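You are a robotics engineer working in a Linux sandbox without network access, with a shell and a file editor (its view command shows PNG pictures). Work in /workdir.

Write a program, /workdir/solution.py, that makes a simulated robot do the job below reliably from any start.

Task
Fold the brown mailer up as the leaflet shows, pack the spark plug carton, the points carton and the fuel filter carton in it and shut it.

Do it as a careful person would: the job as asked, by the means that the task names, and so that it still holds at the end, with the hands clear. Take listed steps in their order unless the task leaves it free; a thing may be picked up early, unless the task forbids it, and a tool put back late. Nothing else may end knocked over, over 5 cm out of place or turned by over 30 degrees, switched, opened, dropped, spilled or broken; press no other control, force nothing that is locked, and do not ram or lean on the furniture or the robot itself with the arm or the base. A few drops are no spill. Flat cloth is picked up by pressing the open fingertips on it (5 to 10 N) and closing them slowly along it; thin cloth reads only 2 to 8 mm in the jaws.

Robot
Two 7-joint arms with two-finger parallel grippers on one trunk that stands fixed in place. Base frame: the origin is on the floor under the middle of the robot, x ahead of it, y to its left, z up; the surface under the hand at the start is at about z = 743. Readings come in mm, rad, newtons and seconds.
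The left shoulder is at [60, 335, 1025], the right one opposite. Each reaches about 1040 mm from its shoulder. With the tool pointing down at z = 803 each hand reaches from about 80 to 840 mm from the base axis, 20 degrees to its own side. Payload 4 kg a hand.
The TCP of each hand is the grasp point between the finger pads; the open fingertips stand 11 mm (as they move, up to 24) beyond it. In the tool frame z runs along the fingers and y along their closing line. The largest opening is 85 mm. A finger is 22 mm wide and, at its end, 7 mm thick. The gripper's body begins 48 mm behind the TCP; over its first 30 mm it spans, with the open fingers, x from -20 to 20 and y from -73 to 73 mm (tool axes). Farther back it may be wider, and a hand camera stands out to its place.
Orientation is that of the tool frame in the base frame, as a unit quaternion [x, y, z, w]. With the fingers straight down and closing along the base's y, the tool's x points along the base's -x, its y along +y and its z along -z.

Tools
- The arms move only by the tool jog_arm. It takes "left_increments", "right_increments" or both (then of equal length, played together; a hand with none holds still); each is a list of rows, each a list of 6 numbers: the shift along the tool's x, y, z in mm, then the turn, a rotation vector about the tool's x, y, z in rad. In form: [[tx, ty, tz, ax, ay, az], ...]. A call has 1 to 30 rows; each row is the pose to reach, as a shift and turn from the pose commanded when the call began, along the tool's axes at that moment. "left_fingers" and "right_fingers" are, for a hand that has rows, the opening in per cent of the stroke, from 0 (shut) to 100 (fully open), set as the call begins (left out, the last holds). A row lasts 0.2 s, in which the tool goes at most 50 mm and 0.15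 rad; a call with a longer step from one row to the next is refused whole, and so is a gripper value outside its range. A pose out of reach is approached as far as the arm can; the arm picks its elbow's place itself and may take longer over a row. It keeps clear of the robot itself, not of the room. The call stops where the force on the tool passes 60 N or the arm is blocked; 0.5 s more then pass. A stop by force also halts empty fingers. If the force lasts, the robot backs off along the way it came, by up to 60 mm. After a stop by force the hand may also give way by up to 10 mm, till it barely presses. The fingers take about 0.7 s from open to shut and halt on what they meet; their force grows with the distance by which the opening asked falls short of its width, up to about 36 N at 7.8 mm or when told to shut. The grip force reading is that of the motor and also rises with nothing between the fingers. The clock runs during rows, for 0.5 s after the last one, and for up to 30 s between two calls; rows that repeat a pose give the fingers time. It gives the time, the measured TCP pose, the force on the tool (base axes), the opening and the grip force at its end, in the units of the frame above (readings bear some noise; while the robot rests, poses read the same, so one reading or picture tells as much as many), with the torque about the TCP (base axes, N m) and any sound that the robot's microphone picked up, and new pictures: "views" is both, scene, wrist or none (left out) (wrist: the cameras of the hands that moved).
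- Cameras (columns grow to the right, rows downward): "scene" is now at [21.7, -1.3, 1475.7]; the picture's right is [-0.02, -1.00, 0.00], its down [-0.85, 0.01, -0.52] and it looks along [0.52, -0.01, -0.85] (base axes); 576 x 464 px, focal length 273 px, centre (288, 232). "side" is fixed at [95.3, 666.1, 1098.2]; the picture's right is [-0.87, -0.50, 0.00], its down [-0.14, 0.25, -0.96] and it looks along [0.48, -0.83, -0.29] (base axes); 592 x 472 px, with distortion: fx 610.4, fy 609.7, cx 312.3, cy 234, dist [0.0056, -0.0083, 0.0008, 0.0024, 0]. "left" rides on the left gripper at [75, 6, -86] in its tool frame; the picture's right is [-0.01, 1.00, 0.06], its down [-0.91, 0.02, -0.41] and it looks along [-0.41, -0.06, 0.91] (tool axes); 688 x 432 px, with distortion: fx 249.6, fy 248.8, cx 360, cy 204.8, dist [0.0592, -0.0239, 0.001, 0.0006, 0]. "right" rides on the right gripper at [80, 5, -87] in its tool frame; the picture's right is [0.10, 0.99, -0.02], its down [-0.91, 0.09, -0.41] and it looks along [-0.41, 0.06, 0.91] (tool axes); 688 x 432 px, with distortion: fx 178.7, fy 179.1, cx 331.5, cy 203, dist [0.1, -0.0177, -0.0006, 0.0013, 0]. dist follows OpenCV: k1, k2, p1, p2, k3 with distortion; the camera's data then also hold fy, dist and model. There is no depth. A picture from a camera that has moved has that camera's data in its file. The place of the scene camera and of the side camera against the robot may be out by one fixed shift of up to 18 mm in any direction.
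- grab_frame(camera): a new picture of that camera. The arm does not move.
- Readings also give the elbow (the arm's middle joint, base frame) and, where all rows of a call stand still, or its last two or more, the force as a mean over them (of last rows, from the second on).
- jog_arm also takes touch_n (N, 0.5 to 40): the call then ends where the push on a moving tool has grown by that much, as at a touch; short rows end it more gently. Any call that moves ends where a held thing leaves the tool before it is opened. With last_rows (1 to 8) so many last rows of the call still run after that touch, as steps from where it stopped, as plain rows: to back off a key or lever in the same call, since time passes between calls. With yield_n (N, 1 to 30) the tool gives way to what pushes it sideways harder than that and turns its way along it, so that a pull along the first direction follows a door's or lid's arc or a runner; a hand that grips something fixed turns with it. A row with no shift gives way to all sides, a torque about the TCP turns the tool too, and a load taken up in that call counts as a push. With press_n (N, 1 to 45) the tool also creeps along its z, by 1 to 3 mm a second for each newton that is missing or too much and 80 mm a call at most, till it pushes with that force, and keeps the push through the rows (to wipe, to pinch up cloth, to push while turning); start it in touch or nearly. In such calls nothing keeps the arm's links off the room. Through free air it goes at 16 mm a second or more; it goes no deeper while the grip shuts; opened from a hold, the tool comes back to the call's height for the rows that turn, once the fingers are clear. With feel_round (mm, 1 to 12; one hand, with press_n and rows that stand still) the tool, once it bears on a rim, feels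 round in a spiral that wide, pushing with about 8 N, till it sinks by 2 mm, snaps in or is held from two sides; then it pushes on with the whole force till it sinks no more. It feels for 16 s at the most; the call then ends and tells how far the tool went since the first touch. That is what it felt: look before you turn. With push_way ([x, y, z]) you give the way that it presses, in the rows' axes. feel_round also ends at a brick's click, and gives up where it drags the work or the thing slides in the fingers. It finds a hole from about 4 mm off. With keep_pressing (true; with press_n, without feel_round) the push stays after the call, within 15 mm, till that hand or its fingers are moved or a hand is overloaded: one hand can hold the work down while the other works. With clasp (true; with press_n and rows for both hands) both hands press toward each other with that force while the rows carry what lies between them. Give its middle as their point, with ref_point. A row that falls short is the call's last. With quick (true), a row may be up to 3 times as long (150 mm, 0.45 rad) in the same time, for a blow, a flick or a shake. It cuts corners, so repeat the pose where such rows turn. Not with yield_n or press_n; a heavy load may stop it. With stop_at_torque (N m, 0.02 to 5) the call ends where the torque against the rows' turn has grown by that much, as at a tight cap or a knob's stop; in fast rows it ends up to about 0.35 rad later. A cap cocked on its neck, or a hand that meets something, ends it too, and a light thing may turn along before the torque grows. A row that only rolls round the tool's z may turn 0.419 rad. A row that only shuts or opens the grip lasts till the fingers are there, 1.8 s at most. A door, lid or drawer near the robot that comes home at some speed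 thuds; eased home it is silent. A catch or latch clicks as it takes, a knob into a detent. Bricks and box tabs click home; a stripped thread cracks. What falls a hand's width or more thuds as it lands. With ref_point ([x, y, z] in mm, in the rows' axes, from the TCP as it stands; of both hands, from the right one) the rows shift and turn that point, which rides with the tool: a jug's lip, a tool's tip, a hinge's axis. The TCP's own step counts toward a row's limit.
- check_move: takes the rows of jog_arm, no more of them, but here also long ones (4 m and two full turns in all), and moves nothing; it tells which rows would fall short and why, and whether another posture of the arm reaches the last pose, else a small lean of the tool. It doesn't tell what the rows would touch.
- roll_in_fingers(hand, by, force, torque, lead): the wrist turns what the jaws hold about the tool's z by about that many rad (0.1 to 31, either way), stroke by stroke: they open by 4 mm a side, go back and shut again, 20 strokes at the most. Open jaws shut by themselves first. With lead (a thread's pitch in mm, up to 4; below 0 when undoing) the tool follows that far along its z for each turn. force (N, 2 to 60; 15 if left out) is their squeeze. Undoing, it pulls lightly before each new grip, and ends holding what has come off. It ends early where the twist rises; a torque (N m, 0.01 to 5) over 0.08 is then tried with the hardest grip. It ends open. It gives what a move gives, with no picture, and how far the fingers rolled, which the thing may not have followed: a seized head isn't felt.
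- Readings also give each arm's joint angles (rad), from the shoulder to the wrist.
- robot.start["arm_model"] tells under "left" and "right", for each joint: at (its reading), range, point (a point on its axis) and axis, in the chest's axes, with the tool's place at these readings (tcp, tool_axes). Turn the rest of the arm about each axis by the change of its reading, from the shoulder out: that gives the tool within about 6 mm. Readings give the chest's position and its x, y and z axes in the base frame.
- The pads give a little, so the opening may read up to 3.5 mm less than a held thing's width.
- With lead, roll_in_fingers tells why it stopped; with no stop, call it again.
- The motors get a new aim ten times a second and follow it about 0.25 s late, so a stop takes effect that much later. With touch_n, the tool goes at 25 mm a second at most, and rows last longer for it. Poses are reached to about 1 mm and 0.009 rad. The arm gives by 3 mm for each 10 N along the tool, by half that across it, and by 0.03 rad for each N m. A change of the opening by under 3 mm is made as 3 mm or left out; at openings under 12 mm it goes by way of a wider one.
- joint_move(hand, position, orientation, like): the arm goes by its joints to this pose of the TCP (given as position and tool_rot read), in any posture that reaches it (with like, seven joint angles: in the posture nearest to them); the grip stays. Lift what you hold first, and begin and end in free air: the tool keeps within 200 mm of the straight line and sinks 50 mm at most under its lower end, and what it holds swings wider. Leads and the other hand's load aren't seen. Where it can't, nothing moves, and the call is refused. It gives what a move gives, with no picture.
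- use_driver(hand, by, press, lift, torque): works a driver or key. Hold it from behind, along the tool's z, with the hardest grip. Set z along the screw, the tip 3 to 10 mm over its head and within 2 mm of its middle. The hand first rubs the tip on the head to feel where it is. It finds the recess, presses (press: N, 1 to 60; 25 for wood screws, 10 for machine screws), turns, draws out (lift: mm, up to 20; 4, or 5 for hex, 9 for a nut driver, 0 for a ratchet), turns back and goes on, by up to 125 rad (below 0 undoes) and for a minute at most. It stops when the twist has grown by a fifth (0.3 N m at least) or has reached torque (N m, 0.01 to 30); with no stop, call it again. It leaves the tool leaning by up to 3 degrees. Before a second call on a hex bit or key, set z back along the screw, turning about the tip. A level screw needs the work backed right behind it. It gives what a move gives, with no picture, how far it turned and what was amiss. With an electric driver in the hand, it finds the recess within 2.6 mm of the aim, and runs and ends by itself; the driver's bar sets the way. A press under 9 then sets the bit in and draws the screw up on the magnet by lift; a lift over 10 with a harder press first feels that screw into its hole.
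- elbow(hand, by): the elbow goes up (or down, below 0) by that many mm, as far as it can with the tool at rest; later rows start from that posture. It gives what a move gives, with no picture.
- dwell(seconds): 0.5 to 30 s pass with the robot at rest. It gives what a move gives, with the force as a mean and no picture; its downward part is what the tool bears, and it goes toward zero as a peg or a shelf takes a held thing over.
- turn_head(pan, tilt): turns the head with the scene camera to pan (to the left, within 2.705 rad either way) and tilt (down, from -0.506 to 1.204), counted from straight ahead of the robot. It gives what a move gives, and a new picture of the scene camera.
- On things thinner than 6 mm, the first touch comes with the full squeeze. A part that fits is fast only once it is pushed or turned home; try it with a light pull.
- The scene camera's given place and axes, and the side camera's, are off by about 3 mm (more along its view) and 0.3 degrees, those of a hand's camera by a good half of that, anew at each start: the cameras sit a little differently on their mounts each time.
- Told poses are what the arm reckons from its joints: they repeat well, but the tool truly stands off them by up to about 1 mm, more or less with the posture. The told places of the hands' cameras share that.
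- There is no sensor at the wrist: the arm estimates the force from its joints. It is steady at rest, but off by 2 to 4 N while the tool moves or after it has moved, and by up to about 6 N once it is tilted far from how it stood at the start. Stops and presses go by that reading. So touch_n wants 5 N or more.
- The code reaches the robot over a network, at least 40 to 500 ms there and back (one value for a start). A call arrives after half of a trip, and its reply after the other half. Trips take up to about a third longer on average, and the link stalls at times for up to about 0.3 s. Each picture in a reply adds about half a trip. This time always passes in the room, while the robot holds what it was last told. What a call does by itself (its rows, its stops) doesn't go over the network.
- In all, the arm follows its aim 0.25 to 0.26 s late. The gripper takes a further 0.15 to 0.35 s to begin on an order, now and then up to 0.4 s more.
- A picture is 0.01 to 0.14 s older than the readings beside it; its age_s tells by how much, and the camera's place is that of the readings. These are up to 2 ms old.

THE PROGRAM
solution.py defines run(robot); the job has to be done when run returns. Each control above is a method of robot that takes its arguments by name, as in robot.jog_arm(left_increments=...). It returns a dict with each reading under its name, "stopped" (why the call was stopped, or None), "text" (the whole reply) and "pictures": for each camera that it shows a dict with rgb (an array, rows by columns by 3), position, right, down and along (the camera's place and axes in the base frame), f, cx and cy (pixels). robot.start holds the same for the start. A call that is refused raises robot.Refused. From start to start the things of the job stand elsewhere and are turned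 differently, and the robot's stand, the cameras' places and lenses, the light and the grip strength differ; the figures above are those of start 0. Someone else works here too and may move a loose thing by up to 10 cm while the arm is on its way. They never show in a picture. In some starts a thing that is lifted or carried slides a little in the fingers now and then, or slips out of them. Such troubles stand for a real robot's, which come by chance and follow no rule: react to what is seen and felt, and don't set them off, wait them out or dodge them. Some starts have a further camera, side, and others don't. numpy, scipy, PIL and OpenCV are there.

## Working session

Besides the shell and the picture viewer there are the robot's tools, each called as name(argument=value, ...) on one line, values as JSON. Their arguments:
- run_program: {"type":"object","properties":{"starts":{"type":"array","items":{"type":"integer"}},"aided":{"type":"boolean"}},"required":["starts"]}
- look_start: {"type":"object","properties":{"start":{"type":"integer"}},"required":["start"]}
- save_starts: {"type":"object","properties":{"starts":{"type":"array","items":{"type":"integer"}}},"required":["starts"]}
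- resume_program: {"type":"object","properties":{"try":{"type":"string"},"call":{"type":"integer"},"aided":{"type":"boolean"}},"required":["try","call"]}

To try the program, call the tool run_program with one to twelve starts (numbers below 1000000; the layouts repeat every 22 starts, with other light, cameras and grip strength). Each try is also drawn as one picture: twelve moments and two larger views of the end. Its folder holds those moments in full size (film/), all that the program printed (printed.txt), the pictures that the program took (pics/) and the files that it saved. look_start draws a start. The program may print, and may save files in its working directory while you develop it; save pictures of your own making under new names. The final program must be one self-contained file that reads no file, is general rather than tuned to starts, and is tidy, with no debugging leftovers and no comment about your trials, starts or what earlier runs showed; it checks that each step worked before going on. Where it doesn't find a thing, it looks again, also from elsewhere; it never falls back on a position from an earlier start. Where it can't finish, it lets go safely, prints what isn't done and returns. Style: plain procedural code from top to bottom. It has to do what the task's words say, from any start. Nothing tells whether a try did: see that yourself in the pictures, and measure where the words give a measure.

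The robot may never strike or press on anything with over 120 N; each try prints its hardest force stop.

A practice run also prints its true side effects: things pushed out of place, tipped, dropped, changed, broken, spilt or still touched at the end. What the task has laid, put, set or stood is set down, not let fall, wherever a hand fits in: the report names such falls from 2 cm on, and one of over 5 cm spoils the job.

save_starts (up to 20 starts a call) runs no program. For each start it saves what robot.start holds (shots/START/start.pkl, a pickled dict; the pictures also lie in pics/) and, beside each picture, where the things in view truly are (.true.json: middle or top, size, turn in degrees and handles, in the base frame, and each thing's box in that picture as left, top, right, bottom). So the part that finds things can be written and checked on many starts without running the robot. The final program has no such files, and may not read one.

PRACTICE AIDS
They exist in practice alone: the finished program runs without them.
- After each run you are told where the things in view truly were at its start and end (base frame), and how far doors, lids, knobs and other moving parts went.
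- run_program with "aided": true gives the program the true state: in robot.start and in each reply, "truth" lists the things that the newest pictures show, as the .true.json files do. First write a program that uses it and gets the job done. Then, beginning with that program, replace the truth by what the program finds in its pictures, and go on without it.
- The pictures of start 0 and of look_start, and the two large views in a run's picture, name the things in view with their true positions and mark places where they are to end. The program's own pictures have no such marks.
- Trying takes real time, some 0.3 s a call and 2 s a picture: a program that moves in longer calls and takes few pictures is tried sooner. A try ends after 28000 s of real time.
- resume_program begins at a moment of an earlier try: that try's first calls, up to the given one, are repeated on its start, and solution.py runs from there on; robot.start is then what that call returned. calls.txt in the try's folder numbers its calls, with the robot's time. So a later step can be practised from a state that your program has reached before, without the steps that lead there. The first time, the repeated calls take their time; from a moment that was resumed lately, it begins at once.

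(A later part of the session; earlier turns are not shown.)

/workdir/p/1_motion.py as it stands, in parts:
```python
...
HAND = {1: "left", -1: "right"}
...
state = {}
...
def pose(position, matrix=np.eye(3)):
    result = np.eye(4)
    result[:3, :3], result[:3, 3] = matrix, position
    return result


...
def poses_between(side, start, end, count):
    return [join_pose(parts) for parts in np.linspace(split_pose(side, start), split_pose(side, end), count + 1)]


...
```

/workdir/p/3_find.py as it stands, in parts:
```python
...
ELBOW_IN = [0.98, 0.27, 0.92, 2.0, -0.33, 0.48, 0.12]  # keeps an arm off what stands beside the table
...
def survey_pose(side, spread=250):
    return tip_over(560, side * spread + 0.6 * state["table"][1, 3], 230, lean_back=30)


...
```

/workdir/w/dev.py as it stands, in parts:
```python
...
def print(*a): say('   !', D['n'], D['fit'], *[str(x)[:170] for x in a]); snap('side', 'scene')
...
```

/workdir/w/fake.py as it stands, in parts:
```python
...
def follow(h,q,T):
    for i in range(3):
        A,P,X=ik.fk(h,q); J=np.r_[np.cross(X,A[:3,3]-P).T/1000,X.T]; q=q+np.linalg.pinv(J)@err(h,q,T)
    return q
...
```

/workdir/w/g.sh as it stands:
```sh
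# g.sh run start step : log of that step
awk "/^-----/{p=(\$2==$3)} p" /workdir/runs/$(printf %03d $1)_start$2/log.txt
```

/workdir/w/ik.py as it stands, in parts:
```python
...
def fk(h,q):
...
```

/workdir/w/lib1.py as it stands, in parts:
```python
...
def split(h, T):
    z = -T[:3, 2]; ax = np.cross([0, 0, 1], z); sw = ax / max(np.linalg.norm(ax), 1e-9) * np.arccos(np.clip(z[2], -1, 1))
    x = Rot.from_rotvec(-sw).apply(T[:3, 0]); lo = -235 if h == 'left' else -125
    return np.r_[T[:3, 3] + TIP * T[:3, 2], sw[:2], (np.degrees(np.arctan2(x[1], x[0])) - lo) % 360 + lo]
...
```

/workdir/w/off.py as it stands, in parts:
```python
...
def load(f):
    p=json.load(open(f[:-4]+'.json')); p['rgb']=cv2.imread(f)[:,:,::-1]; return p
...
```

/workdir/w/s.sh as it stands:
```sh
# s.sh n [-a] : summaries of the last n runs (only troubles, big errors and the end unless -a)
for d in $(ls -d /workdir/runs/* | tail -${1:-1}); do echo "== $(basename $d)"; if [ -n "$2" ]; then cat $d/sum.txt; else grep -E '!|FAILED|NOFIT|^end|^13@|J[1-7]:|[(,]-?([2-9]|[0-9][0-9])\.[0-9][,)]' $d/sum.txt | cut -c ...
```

run_program(starts=[0,1,2,4], aided=true)

```text
start 0: the program ran to its end; ended at 654 s after 385 calls; force stops 0; side effects: none; picture: runs/057_start0/film.png
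truly, at the start (base frame, mm): brown mailer middle [449.0, 13.0, 744.0], turned -101.0 degrees; spark plug carton middle [552.0, -216.0, 755.0], turned -108.0 degrees; brown mailer inside top [452.0, 12.0, 746.0], turned -101.0 degrees; points carton middle [614.0, -400.0, 755.0], turned -70.0 degrees; fuel filter carton middle [613.0, 245.0, 755.0], turned -86.0 degrees; brown mailer left wall top middle [480.0, 170.0, 744.0], turned to 0.0 degrees (shut 90.0, open 0.0); brown mailer left outer wall middle [474.0, 138.0, 744.0], turned to -0.0 degrees (shut 90.0, open 0.0); brown mailer left back ear middle [555.0, 114.0, 744.0], turned to 0.0 degrees (shut 90.0, open 0.0); brown mailer left inner wall middle [486.0, 201.0, 744.0], turned to 0.0 degrees (shut 90.0, open 0.0); brown mailer left front ear middle [390.0, 147.0, 744.0], turned to -0.0 degrees (shut 90.0, open 0.0); brown mailer left lid wing middle [637.0, 86.0, 744.0], turned to 0.0 degrees (shut 90.0, open 0.0); brown mailer back wall middle [533.0, -4.0, 744.0], turned to -0.0 degrees (shut 90.0, open 0.0); brown mailer right inner wall middle [411.0, -175.0, 744.0], turned to 0.0 degrees (shut 90.0, open 0.0); brown mailer lid middle [615.0, -20.0, 744.0], turned to -0.0 degrees (shut 90.0, open 0.0); brown mailer front wall middle [365.0, 30.0, 744.0], turned to 0.0 degrees (shut 90.0, open 0.0); brown mailer right wall top middle [417.0, -144.0, 744.0], turned to 0.0 degrees (shut 90.0, open 0.0)
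truly, at the end (base frame, mm): brown mailer middle [525.0, -14.0, 744.0], turned 91.0 degrees; spark plug carton middle [436.0, -371.0, 755.0], turned -108.0 degrees; brown mailer inside top [521.0, -15.0, 746.0], turned 91.0 degrees; points carton middle [619.0, -402.0, 755.0], turned -71.0 degrees; fuel filter carton middle [624.0, 355.0, 755.0], turned -86.0 degrees; brown mailer left lid wing middle [433.0, -125.0, 845.0], turned to 0.1 degrees (shut 90.0, open 0.0); brown mailer right lid wing middle [428.0, 91.0, 845.0], turned to 1.2 degrees (shut 90.0, open 0.0); brown mailer right wall top middle [523.0, 81.0, 803.0], turned to 84.3 degrees (shut 90.0, open 0.0); brown mailer left inner wall middle [530.0, -206.0, 744.0], turned to 0.0 degrees (shut 90.0, open 0.0); brown mailer left wall top middle [529.0, -174.0, 744.0], turned to -0.0 degrees (shut 90.0, open 0.0); brown mailer right outer wall middle [523.0, 84.0, 774.0], turned to 89.5 degrees (shut 90.0, open 0.0); brown mailer left back ear middle [495.0, -110.0, 773.0], turned to 90.8 degrees (shut 90.0, open 0.0); brown mailer right inner wall middle [523.0, 77.0, 775.0], turned to 95.0 degrees (shut 90.0, open 0.0); brown mailer left front ear middle [560.0, -108.0, 773.0], turned to 90.6 degrees (shut 90.0, open 0.0); brown mailer right front ear middle [555.0, 81.0, 773.0], turned to 89.5 degrees (shut 90.0, open 0.0); brown mailer right back ear middle [490.0, 80.0, 773.0], turned to 89.5 degrees (shut 90.0, open 0.0)
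truly, parts that move: brown mailer left wall top turns from 90 (shut) to 0 (open) degrees: 0 at the start, 0 to 0 on the way, -0 at the end; brown mailer left outer wall turns from 90 (shut) to 0 (open) degrees: -0 at the start, -0 to 0.1 on the way, 0 at the end; brown mailer left back ear turns from 90 (shut) to 0 (open) degrees: 0 at the start, -77.1 to 161.8 on the way, 90.8 at the end; brown mailer left inner wall turns from 90 (shut) to 0 (open) degrees: 0 at the start, 0 to 0 on the way, 0 at the end; brown mailer left front ear turns from 90 (shut) to 0 (open) degrees: -0 at the start, -78.3 to 161.8 on the way, 90.6 at the end; brown mailer left lid wing turns from 90 (shut) to 0 (open) degrees: 0 at the start, 0 to 0.1 on the way, 0.1 at the end; brown mailer back wall turns from 90 (shut) to 0 (open) degrees: -0 at the start, -0 to 160.5 on the way, 88.3 at the end; brown mailer right inner wall turns from 90 (shut) to 0 (open) degrees: 0 at the start, 0 to 99.6 on the way, 95 at the end

start 1: the program ran to its end; ended at 1087 s after 510 calls; force stops 0; side effects: spares box on the floor; picture: runs/057_start1/film.png
truly, at the start (base frame, mm): brown mailer middle [513.0, -11.0, 744.0], turned -116.0 degrees; spark plug carton middle [590.0, 294.0, 754.0], turned -105.0 degrees; brown mailer inside top [517.0, -13.0, 745.0], turned -116.0 degrees; points carton middle [427.0, -378.0, 754.0], turned -80.0 degrees; fuel filter carton middle [542.0, -361.0, 754.0], turned -149.0 degrees; brown mailer right inner wall middle [430.0, -184.0, 744.0], turned to 0.0 degrees (shut 90.0, open 0.0); brown mailer right wall top middle [443.0, -155.0, 744.0], turned to 0.0 degrees (shut 90.0, open 0.0); brown mailer right back ear middle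 [537.0, -155.0, 744.0], turned to 0.0 degrees (shut 90.0, open 0.0); brown mailer right lid wing middle [619.0, -183.0, 744.0], turned to 0.0 degrees (shut 90.0, open 0.0); brown mailer left front ear middle [489.0, 134.0, 744.0], turned to -0.0 degrees (shut 90.0, open 0.0); brown mailer right outer wall middle [458.0, -126.0, 744.0], turned to -0.0 degrees (shut 90.0, open 0.0); brown mailer front wall middle [436.0, 26.0, 744.0], turned to 0.0 degrees (shut 90.0, open 0.0); brown mailer left outer wall middle [569.0, 104.0, 744.0], turned to -0.0 degrees (shut 90.0, open 0.0); brown mailer left wall top middle [583.0, 133.0, 744.0], turned to 0.0 degrees (shut 90.0, open 0.0); brown mailer left inner wall middle [596.0, 162.0, 744.0], turned to 0.0 degrees (shut 90.0, open 0.0); brown mailer right front ear middle [385.0, -82.0, 744.0], turned to -0.0 degrees (shut 90.0, open 0.0)
truly, at the end (base frame, mm): spark plug carton middle [335.0, 148.0, 17.0], turned -72.0 degrees; points carton middle [427.0, -378.0, 754.0], turned -80.0 degrees; fuel filter carton middle [540.0, -421.0, 754.0], turned -150.0 degrees
truly, parts that move: brown mailer right inner wall turns from 90 (shut) to 0 (open) degrees: 0 at the start, 0 to 108.6 on the way, 85.5 at the end; brown mailer right wall top turns from 90 (shut) to 0 (open) degrees: 0 at the start, 0 to 98.2 on the way, 93.7 at the end; brown mailer right back ear turns from 90 (shut) to 0 (open) degrees: 0 at the start, -77.6 to 166 on the way, 89.5 at the end; brown mailer right lid wing turns from 90 (shut) to 0 (open) degrees: 0 at the start, -0.4 to 172 on the way, 98.7 at the end; brown mailer left front ear turns from 90 (shut) to 0 (open) degrees: -0 at the start, -77.6 to 162.3 on the way, 89.5 at the end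; brown mailer right outer wall turns from 90 (shut) to 0 (open) degrees: -0 at the start, -0.2 to 90.9 on the way, 89.5 at the end; brown mailer front wall turns from 90 (shut) to 0 (open) degrees: 0 at the start, 0 to 160.8 on the way, 89.4 at the end; brown mailer left outer wall turns from 90 (shut) to 0 (open) degrees: -0 at the start, -0 to 90.5 on the way, 89.5 at the end

start 2: the program ran to its end; ended at 16 s after 14 calls; force stops 0; side effects: none; picture: runs/057_start2/film.png
truly, at the start (base frame, mm): brown mailer middle [489.0, -146.0, 737.0], turned -98.0 degrees; spark plug carton middle [721.0, 194.0, 748.0], turned 50.0 degrees; brown mailer inside top [493.0, -146.0, 739.0], turned -98.0 degrees; points carton middle [717.0, -330.0, 749.0], turned -16.0 degrees; fuel filter carton middle [616.0, -355.0, 748.0], turned 39.0 degrees; brown mailer left inner wall middle [514.0, 44.0, 737.0], turned to 0.0 degrees (shut 90.0, open 0.0); brown mailer left wall top middle [510.0, 13.0, 737.0], turned to 0.0 degrees (shut 90.0, open 0.0); brown mailer left front ear middle [421.0, -16.0, 737.0], turned to -0.0 degrees (shut 90.0, open 0.0); brown mailer left outer wall middle [506.0, -19.0, 737.0], turned to -0.0 degrees (shut 90.0, open 0.0); brown mailer left back ear middle [588.0, -38.0, 737.0], turned to 0.0 degrees (shut 90.0, open 0.0); brown mailer right inner wall middle [463.0, -336.0, 737.0], turned to 0.0 degrees (shut 90.0, open 0.0); brown mailer right wall top middle [467.0, -304.0, 737.0], turned to 0.0 degrees (shut 90.0, open 0.0); brown mailer front wall middle [404.0, -134.0, 737.0], turned to 0.0 degrees (shut 90.0, open 0.0); brown mailer right outer wall middle [472.0, -272.0, 737.0], turned to -0.0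 degrees (shut 90.0, open 0.0); brown mailer right back ear middle [556.0, -276.0, 737.0], turned to 0.0 degrees (shut 90.0, open 0.0); brown mailer right front ear middle [389.0, -253.0, 737.0], turned to -0.0 degrees (shut 90.0, open 0.0)
truly, at the end (base frame, mm): brown mailer middle [489.0, -146.0, 737.0], turned -98.0 degrees; spark plug carton middle [721.0, 194.0, 748.0], turned 50.0 degrees; brown mailer inside top [493.0, -146.0, 739.0], turned -98.0 degrees; points carton middle [717.0, -330.0, 749.0], turned -16.0 degrees; fuel filter carton middle [616.0, -355.0, 748.0], turned 39.0 degrees; brown mailer left inner wall middle [514.0, 44.0, 737.0], turned to 0.0 degrees (shut 90.0, open 0.0); brown mailer right inner wall middle [463.0, -336.0, 737.0], turned to 0.0 degrees (shut 90.0, open 0.0); brown mailer right wall top middle [467.0, -304.0, 737.0], turned to 0.0 degrees (shut 90.0, open 0.0); brown mailer right outer wall middle [472.0, -272.0, 737.0], turned to -0.0 degrees (shut 90.0, open 0.0); brown mailer left wall top middle [510.0, 13.0, 737.0], turned to 0.0 degrees (shut 90.0, open 0.0); brown mailer right back ear middle [556.0, -276.0, 737.0], turned to 0.0 degrees (shut 90.0, open 0.0); brown mailer right front ear middle [389.0, -253.0, 737.0], turned to -0.0 degrees (shut 90.0, open 0.0); brown mailer left outer wall middle [506.0, -19.0, 737.0], turned to -0.0 degrees (shut 90.0, open 0.0); brown mailer left front ear middle [421.0, -16.0, 737.0], turned to -0.0 degrees (shut 90.0, open 0.0); brown mailer right lid wing middle [643.0, -276.0, 737.0], turned to 0.0 degrees (shut 90.0, open 0.0); brown mailer left back ear middle [588.0, -38.0, 737.0], turned to 0.0 degrees (shut 90.0, open 0.0)
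truly, parts that move: brown mailer left inner wall turns from 90 (shut) to 0 (open) degrees: 0 at the start, 0 to 0 on the way, 0 at the end; brown mailer left wall top turns from 90 (shut) to 0 (open) degrees: 0 at the start, 0 to 0 on the way, 0 at the end; brown mailer left front ear turns from 90 (shut) to 0 (open) degrees: -0 at the start, -0 to -0 on the way, -0 at the end; brown mailer left outer wall turns from 90 (shut) to 0 (open) degrees: -0 at the start, -0 to -0 on the way, -0 at the end; brown mailer left back ear turns from 90 (shut) to 0 (open) degrees: 0 at the start, 0 to 0 on the way, 0 at the end; brown mailer right inner wall turns from 90 (shut) to 0 (open) degrees: 0 at the start, 0 to 0 on the way, 0 at the end; brown mailer right wall top turns from 90 (shut) to 0 (open) degrees: 0 at the start, 0 to 0 on the way, 0 at the end; brown mailer front wall turns from 90 (shut) to 0 (open) degrees: 0 at the start, 0 to 0 on the way, 0 at the end

start 4: the program ran to its end; ended at 815 s after 448 calls; force stops 0; side effects: none; picture: runs/057_start4/film.png
truly, at the start (base frame, mm): brown mailer middle [565.0, 68.0, 737.0], turned 99.0 degrees; spark plug carton middle [593.0, -357.0, 748.0], turned 99.0 degrees; brown mailer inside top [561.0, 67.0, 739.0], turned 99.0 degrees; points carton middle [671.0, 442.0, 748.0], turned 66.0 degrees; fuel filter carton middle [680.0, -217.0, 748.0], turned -134.0 degrees; brown mailer right wall top middle [540.0, 225.0, 737.0], turned to 0.0 degrees (shut 90.0, open 0.0); brown mailer right inner wall middle [535.0, 257.0, 737.0], turned to 0.0 degrees (shut 90.0, open 0.0); brown mailer right back ear middle [463.0, 173.0, 737.0], turned to 0.0 degrees (shut 90.0, open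 0.0); brown mailer right outer wall middle [545.0, 193.0, 737.0], turned to -0.0 degrees (shut 90.0, open 0.0); brown mailer left inner wall middle [595.0, -122.0, 737.0], turned to 0.0 degrees (shut 90.0, open 0.0); brown mailer right lid wing middle [380.0, 148.0, 737.0], turned to 0.0 degrees (shut 90.0, open 0.0); brown mailer right front ear middle [629.0, 199.0, 737.0], turned to -0.0 degrees (shut 90.0, open 0.0); brown mailer left wall top middle [590.0, -90.0, 737.0], turned to 0.0 degrees (shut 90.0, open 0.0); brown mailer back wall middle [480.0, 54.0, 737.0], turned to -0.0 degrees (shut 90.0, open 0.0); brown mailer left outer wall middle [585.0, -58.0, 737.0], turned to -0.0 degrees (shut 90.0, open 0.0); brown mailer lid middle [397.0, 41.0, 737.0], turned to -0.0 degrees (shut 90.0, open 0.0)
truly, at the end (base frame, mm): brown mailer middle [534.0, 44.0, 737.0], turned 91.0 degrees; brown mailer left wall top middle [536.0, -51.0, 795.0], turned to 94.0 degrees (shut 90.0, open 0.0); brown mailer right wall top middle [532.0, 139.0, 795.0], turned to 94.2 degrees (shut 90.0, open 0.0); brown mailer left outer wall middle [536.0, -54.0, 767.0], turned to 89.5 degrees (shut 90.0, open 0.0); brown mailer right outer wall middle [532.0, 143.0, 767.0], turned to 89.5 degrees (shut 90.0, open 0.0); brown mailer left lid wing middle [536.0, -40.0, 772.0], turned to 97.7 degrees (shut 90.0, open 0.0); brown mailer right lid wing middle [532.0, 128.0, 772.0], turned to 97.6 degrees (shut 90.0, open 0.0); brown mailer left inner wall middle [536.0, -47.0, 766.0], turned to 85.3 degrees (shut 90.0, open 0.0); brown mailer right inner wall middle [532.0, 136.0, 766.0], turned to 85.1 degrees (shut 90.0, open 0.0); brown mailer right front ear middle [564.0,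 140.0, 765.0], turned to 89.5 degrees (shut 90.0, open 0.0); brown mailer lid middle [534.0, 44.0, 793.0], turned to 91.3 degrees (shut 90.0, open 0.0); brown mailer back wall middle [478.0, 43.0, 766.0], turned to 91.1 degrees (shut 90.0, open 0.0); brown mailer tuck flap middle [588.0, 46.0, 765.0], turned to 88.2 degrees (shut 90.0, open 0.0); brown mailer front wall middle [591.0, 46.0, 766.0], turned to 89.3 degrees (shut 90.0, open 0.0); leaflet middle [861.0, 81.0, 868.0], turned -93.0 degrees
truly, parts that move: brown mailer right wall top turns from 90 (shut) to 0 (open) degrees: 0 at the start, 0 to 97.5 on the way, 94.2 at the end; brown mailer right inner wall turns from 90 (shut) to 0 (open) degrees: 0 at the start, 0 to 109.5 on the way, 85.1 at the end; brown mailer right back ear turns from 90 (shut) to 0 (open) degrees: 0 at the start, -78.4 to 162.8 on the way, 89.5 at the end; brown mailer right outer wall turns from 90 (shut) to 0 (open) degrees: -0 at the start, -0 to 91.3 on the way, 89.5 at the end; brown mailer left inner wall turns from 90 (shut) to 0 (open) degrees: 0 at the start, 0 to 107.3 on the way, 85.3 at the end; brown mailer right lid wing turns from 90 (shut) to 0 (open) degrees: 0 at the start, -0.2 to 172 on the way, 97.6 at the end; brown mailer right front ear turns from 90 (shut) to 0 (open) degrees: -0 at the start, -78.3 to 160.2 on the way, 89.5 at the end; brown mailer left wall top turns from 90 (shut) to 0 (open) degrees: 0 at the start, 0 to 99 on the way, 94 at the end
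```

```bash
cd /workdir && sh w/s.sh 4
```

```text
== 057_start0
   ! 270  A try to fold the first side wall failed: a side wall's tabs don't click home
   ! 303 err(-1.5,0.0,-0.3,0.6) front=87/88 back=89/88 lid=-39/-39 A try to fold the first side wall failed: the mailer can't be made out
   ! 339 err(-3.0,-56.5,-0.3,-1.0) front=84/88 back=118/88 lid=-61/-39 A try to fold the first side wall failed: the mailer can't be made out
   ! 375 err(-2.0,-56.5,-0.3,-1.2) front=86/88 back=120/88 lid=-65/-39 A try to fold the first side wall failed: the mailer can't be made out
5@228 first side wall rEL411 err(-2.0,-56.5,-0.3,-1.2) front=86/88 back=120/88 lid=-65/-39 FAILED gave up
end Ltop=-0 Louter=0 Linner=0 Lwing=0 lid=-39 Rwing=1 tuck=1 s-355,95,11 p-390,-87,11 f367,-105,11
== 057_start1
   ! 411 err(0.5,-1.5,0.8,0.0)  A try to pack the spark plug carton did not hold.
   ! 440 err(0.5,-1.5,0.8,0.0)  A try to pack the spark plug carton failed: the spark plug carton is not to be found
   ! 464 NOFIT err(69.5,-166.5,738.8,-20.0) lid=-39/5 A try to pack the spark plug carton failed: the mailer is not to be found
   ! 500 err(-144.5,-1.5,738.8,-26.2) lid=57/5 A try to pack the spark plug carton failed: the mailer can't be made out
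10@390 pack the spark p lEL489 lJ4:0.05 err(-144.5,-1.5,738.8,-26.2) lid=57/5 FAILED gave up
end Rwing=99 lid=5 Lwing=99 s8,134,-44 p-512,255,693 f-596,168,693
== 057_start2
   ! 1  A try to lay the blank ready failed: it found no way there; nothing moved
0@0 lay the blank re rEL513  FAILED Traceback (most recent call last):
end Linner=0 Ltop=0 Lfe=-0 Louter=-0 Lbe=0 Rinner=0 Rtop=0 front=0 Router=-0 Rbe=0 Rfe=-0 Rwing=0 back=-0 s-369,182,11 p150,251,12 f189,155,11
== 057_start4
13@416 shut the lid lEL386 err(0.5,0.0,0.3,0.6) lid=90/91 
end Rwing=98 Lwing=98 s-58,3,14 p17,25,14 f16,-22,14
```

```bash
cd /workdir; sh w/g.sh 57 1 10 | head -28 | cut -c1-170; sh w/g.sh 57 2 0 | cut -c1-200; sh w/g.sh 57 0 5 | sed -n 14,44p | cut -c1-150
```

```text
----- 10 pack the spark plug carton
391 hover_ove:652 l(244,-43,230) F(-1,2,-1) r(-256,-16,230) F(1,1,-1)  
392 hover_ove:653 l(363,-69,119) F(0,1,0) g85/0  
   carton spark plug err(-1.0,-1.0,0.8) size 81.2,25.8 / [83.0, 24.0, 24.0]
394 hover_ove:653 l(361,-67,62) F(0,-1,-1) g85/0  
   carton spark plug err(-1.5,-0.5,0.0) size 82.8,25.8 / [83.0, 24.0, 24.0]
396 pick_cart:701 l(359,-110,34) F(0,1,-1) g46/0  
397 pick_cart:703 l(360,-111,8) F(0,0,1) g46/0  
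398 pick_cart:705 l(360,-111,8) F(0,0,1) g24/1  
399 pick_cart:705 l(360,-111,8) F(0,0,1) g23/9  
400 pick_cart:708 l(360,-110,20) F(0,0,0) g23/10  s[622,393,766,-103,0]
401 pack_cart:1150 l(361,-110,107) F(-1,1,-2) g23/10  s[622,394,853,-103,0]
402 pack_cart:1151 l(200,-10,109) F(0,0,0) g23/10 r(-181,9,159) F(0,1,0)  s[531,227,855,-177,0]
   fit err(0.5,-1.5,0.8,0.0) 
405 pack_cart:1155 l(-54,4,94) F(0,1,-1) g23/9  s[532,-27,839,-177,12]
406 pack_cart:1157 l(-55,4,14) F(1,1,2) g23/9  s[531,-28,759,-177,12]
407 pack_cart:1159 l(-55,4,13) F(0,0,0) g33/0  s[531,-30,757,-177,0]
408 pack_cart:1160 l(-37,4,101) F(0,1,-1) g33/0  
409 pack_cart:1167 l(-56,15,114) F(0,0,-1)  
   carton spark plug err(-9.5,-9.0,11.0) size 88.0,21.8 / [83.0, 24.0, 24.0]
411 pack_cart:1169 l(200,-10,111) F(0,0,-1)  
##    ! 411 err(0.5,-1.5,0.8,0.0)  A try to pack the spark plug carton did not hold.
414 hover_ove:652 l(242,-42,231) F(-1,0,-2) r(-256,-16,229) F(0,0,0)  
415 hover_ove:653 r(-61,69,116) F(0,1,0) g85/0  
   carton spark plug err(-2.5,-4.0,4.0) size 88.4,22.6 / [83.0, 24.0, 24.0]
417 hover_ove:653 r(-53,58,82) F(2,7,34) g85/0  Lwing=106 back=91
   carton spark plug err(-2.0,-10.5,13.0) size 88.0,25.0 / [83.0, 24.0, 24.0]
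419 pick_cart:701 r(-55,-4,53) F(15,3,57) g47/1  [515,25,745,105,1] s[525,-28,758,-167,1] Lwing=117 lid=0 tuck=97
----- 0 lay the blank ready
1 take_post:472 l(-385,36,230) F(0,0,-2) g85/0 r(194,13,283) F(1,-1,0) g85/0 EL-513  
##    ! 1  A try to lay the blank ready failed: it found no way there; nothing moved
4 withdraw:1255 l(-385,36,230) F(0,0,-2) g85/0  
5 withdraw:1257 l(-382,16,264) F(-1,-1,-2) g85/0  
6 withdraw:1255 r(194,13,283) F(1,-1,0) g85/0 EL-513  
7 withdraw:1257 r(194,12,323) F(0,-1,-2) g85/0 EL-504  
## 0@0 lay the blank re rEL513  FAILED Traceback (most recent call last):
  File "solution.py", line 1377, in run
    if not attempt(what, step, *arguments): raise RuntimeError('gave up')
           ~~~~~~~^^^^^^^^^^^^^^^^^^^^^^^^
  File "solution.py", line 1272, in attempt
    if step(*arguments):
       ~~~~^^^^^^^^^^^^
  File "solution.py", line 1222, in make_room
    views = look_round()
  File "solution.py", line 587, in look_round
    views = [make_view(camera, pictures[camera]) for camera in ("left", "right", "scene")]
                               ~~~~~~~~^^^^^^^^
KeyError: 'left'

## end Linner=0 Ltop=0 Lfe=-0 Louter=-0 Lbe=0 Rinner=0 Rtop=0 front=0 Router=-0 Rbe=0 Rfe=-0 Rwing=0 back=-0 s-369,182,11 p150,251,12 f189,155,11
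241 crease_si:1009 l(237,-1,10) F(0,-2,-1)  Rinner=24 Rtop=1 Router=-0
242 crease_si:1010 l(100,0,77) F(4,0,1)  Rinner=35 Rtop=8 Router=91 Rbe=92
243 crease_si:1012 l(83,-1,61) F(3,6,35)  Rtop=84 Rinner=12 Rbe=105 Rfe=109
244 crease_si:1013 l(171,0,94) F(-1,0,1)  Rinner=25 Rtop=44 Router=50 Rbe=89 Rfe=92
245 lock_side:1025 l(173,0,54) F(1,-1,0) g46/0  
246 lock_side:1026 l(78,0,42) F(0,-1,2) g46/1  Rtop=76 Rinner=40 Router=89
247 lock_side:1027 l(86,0,41) F(-1,-2,2) g28/1  Rtop=86 Rinner=48 Rbe=91
248 lock_side:1028 l(89,-2,18) F(0,0,19) g24/11  Rinner=67 Rtop=94 Rfe=89 Rbe=89
249 lock_side:1029 l(90,-2,17) F(-1,1,20) g21/33  Rinner=80 Rtop=86
250 squeeze:189 l(96,-2,14) F(3,1,15) g9/36 heard: click, click Rinner=100 Rtop=81 back=86
251 lock_side:1032 l(96,-3,14) F(1,0,0) g14/0  front=88
252 lock_side:1033 l(93,0,23) F(1,-1,-2) g14/1  back=88
253 lock_side:1034 l(95,1,24) F(2,0,0) g10/36  
254 squeeze:189 l(96,1,24) F(2,-1,1) g10/36  
255 lock_side:1036 l(95,-1,19) F(8,9,42) g9/35  
256 lock_side:1038 l(96,-1,19) F(2,-3,3) g9/36  
257 lock_side:1032 l(95,0,19) F(0,-2,1) g14/0  Rinner=97
258 lock_side:1033 l(94,0,24) F(0,-2,0) g14/0  
259 lock_side:1034 l(96,0,24) F(2,-1,-1) g10/36  
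260 squeeze:189 l(96,0,24) F(2,0,-1) g10/36  
261 lock_side:1036 l(96,-1,19) F(10,9,41) g9/36  Rtop=83
262 lock_side:1038 l(96,-1,19) F(3,-2,2) g9/36  
263 lock_side:1032 l(95,1,18) F(1,-1,1) g14/0  
264 lock_side:1033 l(93,0,24) F(1,-2,-2) g14/0  
265 lock_side:1034 l(96,0,23) F(2,-2,0) g10/36  
266 squeeze:189 l(96,0,23) F(1,-2,0) g10/36  
267 lock_side:1036 l(96,-1,20) F(8,10,39) g10/36  
268 lock_side:1038 l(96,-1,20) F(2,-2,2) g9/35  Rtop=85
269 lock_side:1041 l(95,0,19) F(1,-1,-1) g22/0  Rinner=95
270 lock_side:1042 l(89,1,74) F(1,-2,0) g22/0  
##    ! 270  A try to fold the first side wall failed: a side wall's tabs don't click home
```

```bash
cd /workdir && cat w/ik.py | head -20; cat > w/t1.py <<'E'
import pickle
state.update({'mailer':{'x':530,'y':0,'z':740.,'yaw':90.},'table':pose((0,0,0))})
for st in range(22):
    S=pickle.load(open(f'shots/{st}/start.pkl','rb')); o=f'{st:2d}'
    for s,h in HAND.items():
        q0=np.array(S[h+'_joint angles']); q=np.array(ELBOW_IN); A=ik.fk(h,q)[0]; G=survey_pose(s)
        for T in poses_between(1,A,G,10): q=follow(h,q,T)
        P=np.array([ik.fk(h,v)[0][:3,3] for v in np.linspace(q0,q,21)]); L=np.linspace(P[0],P[-1],21)
        o+=f" | {np.round(q0,1)} el{S[h+'_elbow'][1]:.0f} dev{np.linalg.norm(P-L,axis=1).max():.0f} sink{min(P[0,2],P[-1,2])-P[:,2].min():.0f}"
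    print(o.replace('  ',' '))
print(q.round(2))
E
python w/fake.py "$(cat w/t1.py)"; python - <<'E'
import glob,cv2,numpy as np
d='/workdir/runs/057_start1'
calls=[l.split() for l in open(d+'/calls.txt') if l[0].isdigit()]
F=[f for f in sorted(glob.glob(d+'/pics/*.png')) if not f.split('/')[-1].startswith('000')]
G=[int(c[0]) for c in calls if 'grab_frame' in c]; print(len(F),len(G),calls[409])
im=[cv2.imread(F[G.index(n)]) for n in (410,416)]
cv2.imwrite('/workdir/w/a.png',np.hstack([i[:330,100:600] for i in im]))
E
```

```text
import pickle, numpy as np
from scipy.spatial.transform import Rotation as Rot
from scipy.optimize import least_squares
M=pickle.load(open('/workdir/shots/0/start.pkl','rb'))['arm_model']
def fk(h,q):
    m=M[h]; R=np.eye(3); t=np.zeros(3); pts=[];axs=[]
    for i in range(7):
        p=np.array(m['point'][i]); a=np.array(m['axis'][i]); a/=np.linalg.norm(a)
        pts.append(R@p+t+[0,0,1025]); axs.append(R@a)
        Q=Rot.from_rotvec(a*(q[i]-m['at'][i])).as_matrix()
        t=t+R@(p-Q@p); R=R@Q
    T=np.eye(4); T[:3,:3]=R@np.array(m['tool_axes']).T; T[:3,3]=R@np.array(m['tcp'])+t+[0,0,1025]
    return T,np.array(pts),np.array(axs)
def simple(h,T):
    """j4, and least |j6| over elbow swivel (elbow high or outward)"""
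    w=T[:3,3]-309.5*T[:3,2]; s=np.array([60,335 if h=='left' else -335,1025.]); d=np.linalg.norm(w-s)
    if d>734: return None
    j4=np.pi-np.arccos(np.clip((421**2+314**2-d*d)/(2*421*314),-1,1))
    u=(w-s)/d; a=(421**2-314**2+d*d)/(2*d); r=np.sqrt(421**2-a*a)
    up=np.array([0,0,1.])-u*u[2]; up/=np.linalg.norm(up); v=np.cross(up,u)*(1 if h=='left' else -1)
 0 | [-0.1 0.6 -0.7 1.4 0.4 1.4 2.5] el354 dev70 sink46 | [-0.7 0.4 -1.1 1.6 0.3 1.4 2.7] el-435 dev78 sink44
 1 | [ 0.3 0.4 -0.4 1.3 0.1 1.5 2.5] el296 dev52 sink4 | [ 0.8 0.6 1.4 1.7 -0.6 1.4 -2.4] el-161 dev32 sink19
 2 | [ 0.4 0.5 -0.4 1.4 0.2 1.2 2.4] el262 dev42 sink28 | [-0.8 0.6 -1.4 1.5 0.6 1.5 2.6] el-513 dev126 sink74
 3 | [-0.1 0.5 -0.8 1.4 0.4 1.4 2.5] el363 dev70 sink41 | [-0.7 0.5 -1.2 1.5 0.4 1.5 2.6] el-457 dev98 sink48
 4 | [-0.3 0.5 -0.8 1.6 0.4 1.3 2.6] el395 dev67 sink53 | [-0.4 0.8 -1.  1.3 0.6 1.4 2.6] el-458 dev98 sink66
 5 | [-0.2 0.4 -0.5 1.6 0.2 1.2 2.8] el365 dev45 sink38 | [-0.1 0.6 -0.7 1.4 0.4 1.3 2.5] el-352 dev64 sink45
 6 | [-0.7 0.6 -1.4 1.6 0.6 1.5 2.5] el484 dev118 sink70 | [-0.4 0.5 -1.1 1.4 0.5 1.5 2.5] el-422 dev100 sink46
 7 | [ 0.8 0.4 -0.1 1.3 0.  1.5 2.3] el230 dev54 sink0 | [ 0.6 0.4 1.2 1.5 -0.4 1.5 -2.5] el-247 dev26 sink0
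 8 | [ 0.5 0.4 -0.4 1.5 0.2 1.3 2.2] el263 dev55 sink18 | [-0.1 0.5 0.6 1.4 -0.3 1.2 -2.4] el-365 dev33 sink0
 9 | [ 0.8 0.4 -0.  1.5 0.  1.3 2.3] el232 dev45 sink4 | [ 0.5 0.4 1.1 1.6 -0.3 1.4 -2.5] el-256 dev25 sink0
10 | [ 0.2 0.6 -0.5 1.2 0.3 1.4 2.5] el284 dev51 sink33 | [ 0.6 0.6 1.2 1.5 -0.5 1.4 -2.6] el-196 dev19 sink6
11 | [ 0.5 0.5 0.7 1.5 -0.3 1.3 -2.8] el251 dev11 sink1 | [-0.  0.6 -0.7 1.4 0.4 1.3 2.5] el-344 dev64 sink48
12 | [-0.1 0.5 -0.8 1.3 0.4 1.4 2.5] el363 dev72 sink31 | [ 0.6 0.5 1.1 1.5 -0.5 1.5 -2.6] el-221 dev21 sink0
13 | [-0.1 0.5 -0.8 1.3 0.4 1.4 2.5] el363 dev75 sink33 | [-0.6 0.6 -1.4 1.5 0.6 1.5 2.4] el-476 dev127 sink80
14 | [-0.2 0.5 -0.9 1.4 0.4 1.4 2.5] el382 dev78 sink40 | [-0.6 0.6 -1.4 1.5 0.6 1.5 2.4] el-486 dev130 sink81
15 | [-0.2 0.3 -0.5 1.5 0.2 1.4 2.8] el364 dev50 sink13 | [-0.3 0.4 -0.7 1.5 0.3 1.3 2.7] el-380 dev60 sink30
16 | [-0.  0.6 -0.7 1.4 0.4 1.3 2.5] el343 dev60 sink40 | [-0.6 0.6 -1.  1.6 0.6 1.3 2.6] el-472 dev90 sink64
17 | [-0.  0.3 -0.6 1.4 0.2 1.4 2.5] el338 dev59 sink10 | [-0.7 0.4 -1.1 1.5 0.4 1.4 2.6] el-443 dev89 sink44
18 | [-0.3 0.6 -1.  1.4 0.5 1.4 2.4] el405 dev88 sink59 | [-0.1 0.5 -0.7 1.4 0.3 1.4 2.5] el-364 dev69 sink35
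19 | [-0.1 0.6 -0.8 1.4 0.4 1.3 2.5] el359 dev68 sink49 | [-0.3 0.4 -0.9 1.4 0.3 1.4 2.6] el-396 dev75 sink31
20 | [-0.2 0.5 -0.9 1.4 0.4 1.4 2.5] el383 dev78 sink47 | [-0.6 0.7 -1.1 1.4 0.6 1.4 2.6] el-483 dev107 sink82
21 | [-0.3 0.5 -0.8 1.5 0.3 1.3 2.6] el392 dev70 sink39 | [-0.3 0.5 -0.8 1.6 0.4 1.2 2.6] el-403 dev70 sink55
[ 0.98  0.26  0.93  2.   -0.32  0.48  0.12]
138 138 ['410', '940.1', 's', 'grab_frame']
```

View /workdir/w/a.png

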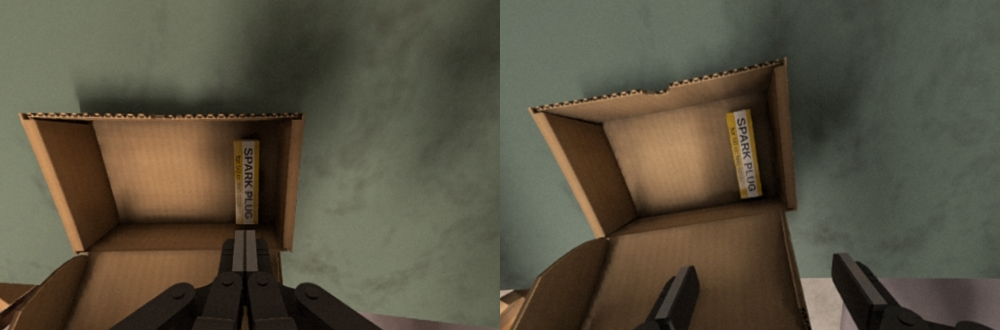

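```bash
cd /workdir && sh w/g.sh 57 0 5 | sed -n 5,13p | cut -c1-150; sh w/g.sh 57 1 1 | sed -n 5,14p | cut -c1-150;  sh w/g.sh 57 4 13 | cut -c1-130; grep -h -B12 -A1 click runs/057_start1/log.txt | cut -c1-130 | tail -14
```

```text
232 press:202 r(-22,-1,8) F(-9,1,37)  
233 press:202 r(-22,-1,8) F(-8,-1,39)  
234 lift_by_e:882 l(240,0,20) F(1,-3,0)  
235 lift_by_e:885 l(240,0,0) F(1,1,8)  
236 lift_by_e:886 l(230,-1,0) F(20,2,12)  
237 lift_by_e:887 l(219,-1,34) F(22,1,10)  Rinner=27 Rtop=10
238 lift_by_e:889 l(237,0,17) F(0,0,-1)  Rinner=10 Rtop=1
239 lift_by_e:892 l(203,0,34) F(4,-1,0)  Rinner=43 Rtop=14 Router=3
240 crease_si:1008 l(184,0,49) F(4,-1,0)  Rinner=55 Router=11
121 press:202 r(0,35,9) F(0,9,40)  
122 fold_fron:907 l(80,-133,89) F(1,2,-1)  
123 lift_by_e:882 l(23,-136,19) F(0,0,1)  
124 lift_by_e:885 l(21,-135,0) F(2,2,4)  
125 lift_by_e:886 l(24,-124,0) F(0,-18,2)  [529,28,744,93,0]
126 lift_by_e:887 l(24,-111,37) F(1,-14,5)  front=39
127 lift_by_e:889 l(21,-133,17) F(1,0,-1)  front=16
128 lift_by_e:892 l(22,-98,34) F(0,-3,-2)  front=58
129 fold_fron:909 l(23,-26,35) F(2,-5,8)  front=141 Rfe=-11 Lfe=-11
130 fold_fron:910 l(21,-21,21) F(2,0,20)  front=157 Rfe=-62 Lfe=-62
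----- 13 shut the lid
417 shut_lid:1189 l(104,-10,69) F(0,-1,-1)  
418 shut_lid:1191 l(104,-11,57) F(1,4,15)  
419 press:202 l(103,-11,57) F(2,4,30)  
420 press:202 l(103,-11,57) F(1,1,30)  
421 shut_lid:1195 r(-16,169,87) F(0,2,0)  
422 shut_lid:1197 r(-16,6,99) F(1,2,5)  lid=53
423 shut_lid:1201 r(-16,-10,102) F(1,4,2) g20/0  lid=60 tuck=63
424 shut_lid:1201 r(-15,-21,103) F(1,3,2) g40/0  lid=62
425 shut_lid:1201 r(-15,-30,102) F(0,4,4) g59/1  lid=54
426 shut_lid:1204 r(-16,-31,96) F(0,0,3) g59/0  tuck=70
427 shut_lid:1204 r(-15,-27,96) F(0,-1,4) g50/1  tuck=91
428 shut_lid:1204 r(-15,-23,95) F(0,-3,4) g41/2  tuck=108 lid=57
429 shut_lid:1205 r(-15,-28,79) F(-1,-2,5) g41/2  lid=69
430 shut_lid:1206 r(-15,-34,77) F(0,2,1) g54/0  tuck=102
431 shut_lid:1207 r(-15,-40,66) F(0,1,3) g54/0  lid=85 tuck=94
432 shut_lid:1208 r(-15,-23,68) F(1,-1,0) g20/0  lid=87
433 shut_lid:1209 r(-15,-23,67) F(0,1,0)  
434 shut_lid:1210 r(-15,-42,58) F(-1,3,11)  lid=91 tuck=88
435 shut_lid:1211 l(103,-11,57) F(1,0,30) r(-15,-42,58) F(-1,3,11)  
436 shut_lid:1212 r(-15,-34,94) F(0,0,1)  
437 let_go:870 l(103,-11,68) F(1,0,1)  
438 let_go:871 l(104,-11,158) F(2,-2,0)  
439 close_vie:531 l(190,139,269) F(2,-2,-1) EL386 r(-189,141,269) F(1,1,0)  
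442 close_vie:531 l(182,10,160) F(0,-3,0) r(-180,10,159) F(0,1,2)  
   fit err(0.5,0.0,0.3,0.6) lid=90/91
## 13@416 shut the lid lEL386 err(0.5,0.0,0.3,0.6) lid=90/91 
446 snap:1367 l[861,81,868,-93,0]
## end Rwing=98 Lwing=98 s-58,3,14 p17,25,14 f16,-22,14
284 lock_side:1027 r(-87,0,41) F(2,1,1) g29/2  Ltop=90 Linner=44
285 lock_side:1028 r(-88,-3,18) F(0,2,20) g25/11  Linner=59 Ltop=99
286 lock_side:1029 r(-89,-3,18) F(5,0,20) g24/19  Linner=62
287 squeeze:189 r(-89,-3,18) F(5,0,20) g24/19  
288 squeeze:189 r(-89,-3,18) F(4,0,20) g24/19  Ltop=97
289 squeeze:189 r(-89,-3,18) F(4,0,20) g24/19  Linner=64
290 squeeze:189 r(-90,-3,18) F(4,0,20) g23/18  
291 squeeze:189 r(-90,-3,18) F(5,1,20) g23/22  Linner=66 Ltop=95
292 lock_side:1032 r(-90,-3,19) F(-2,2,1) g21/18  Linner=75 Ltop=89
293 lock_side:1033 r(-93,-1,22) F(2,-3,-5) g17/7  Linner=93 Ltop=77
294 lock_side:1034 r(-96,-1,23) F(-1,-2,-4) g10/18  Linner=107 Ltop=73
295 squeeze:189 r(-96,-1,23) F(-1,-2,-4) g10/19  
296 lock_side:1036 r(-96,-4,12) F(-5,5,23) g10/19 heard: click, click Linner=99 Ltop=82 front=89
297 lock_side:1038 r(-97,-4,11) F(-1,-5,1) g10/18  
```

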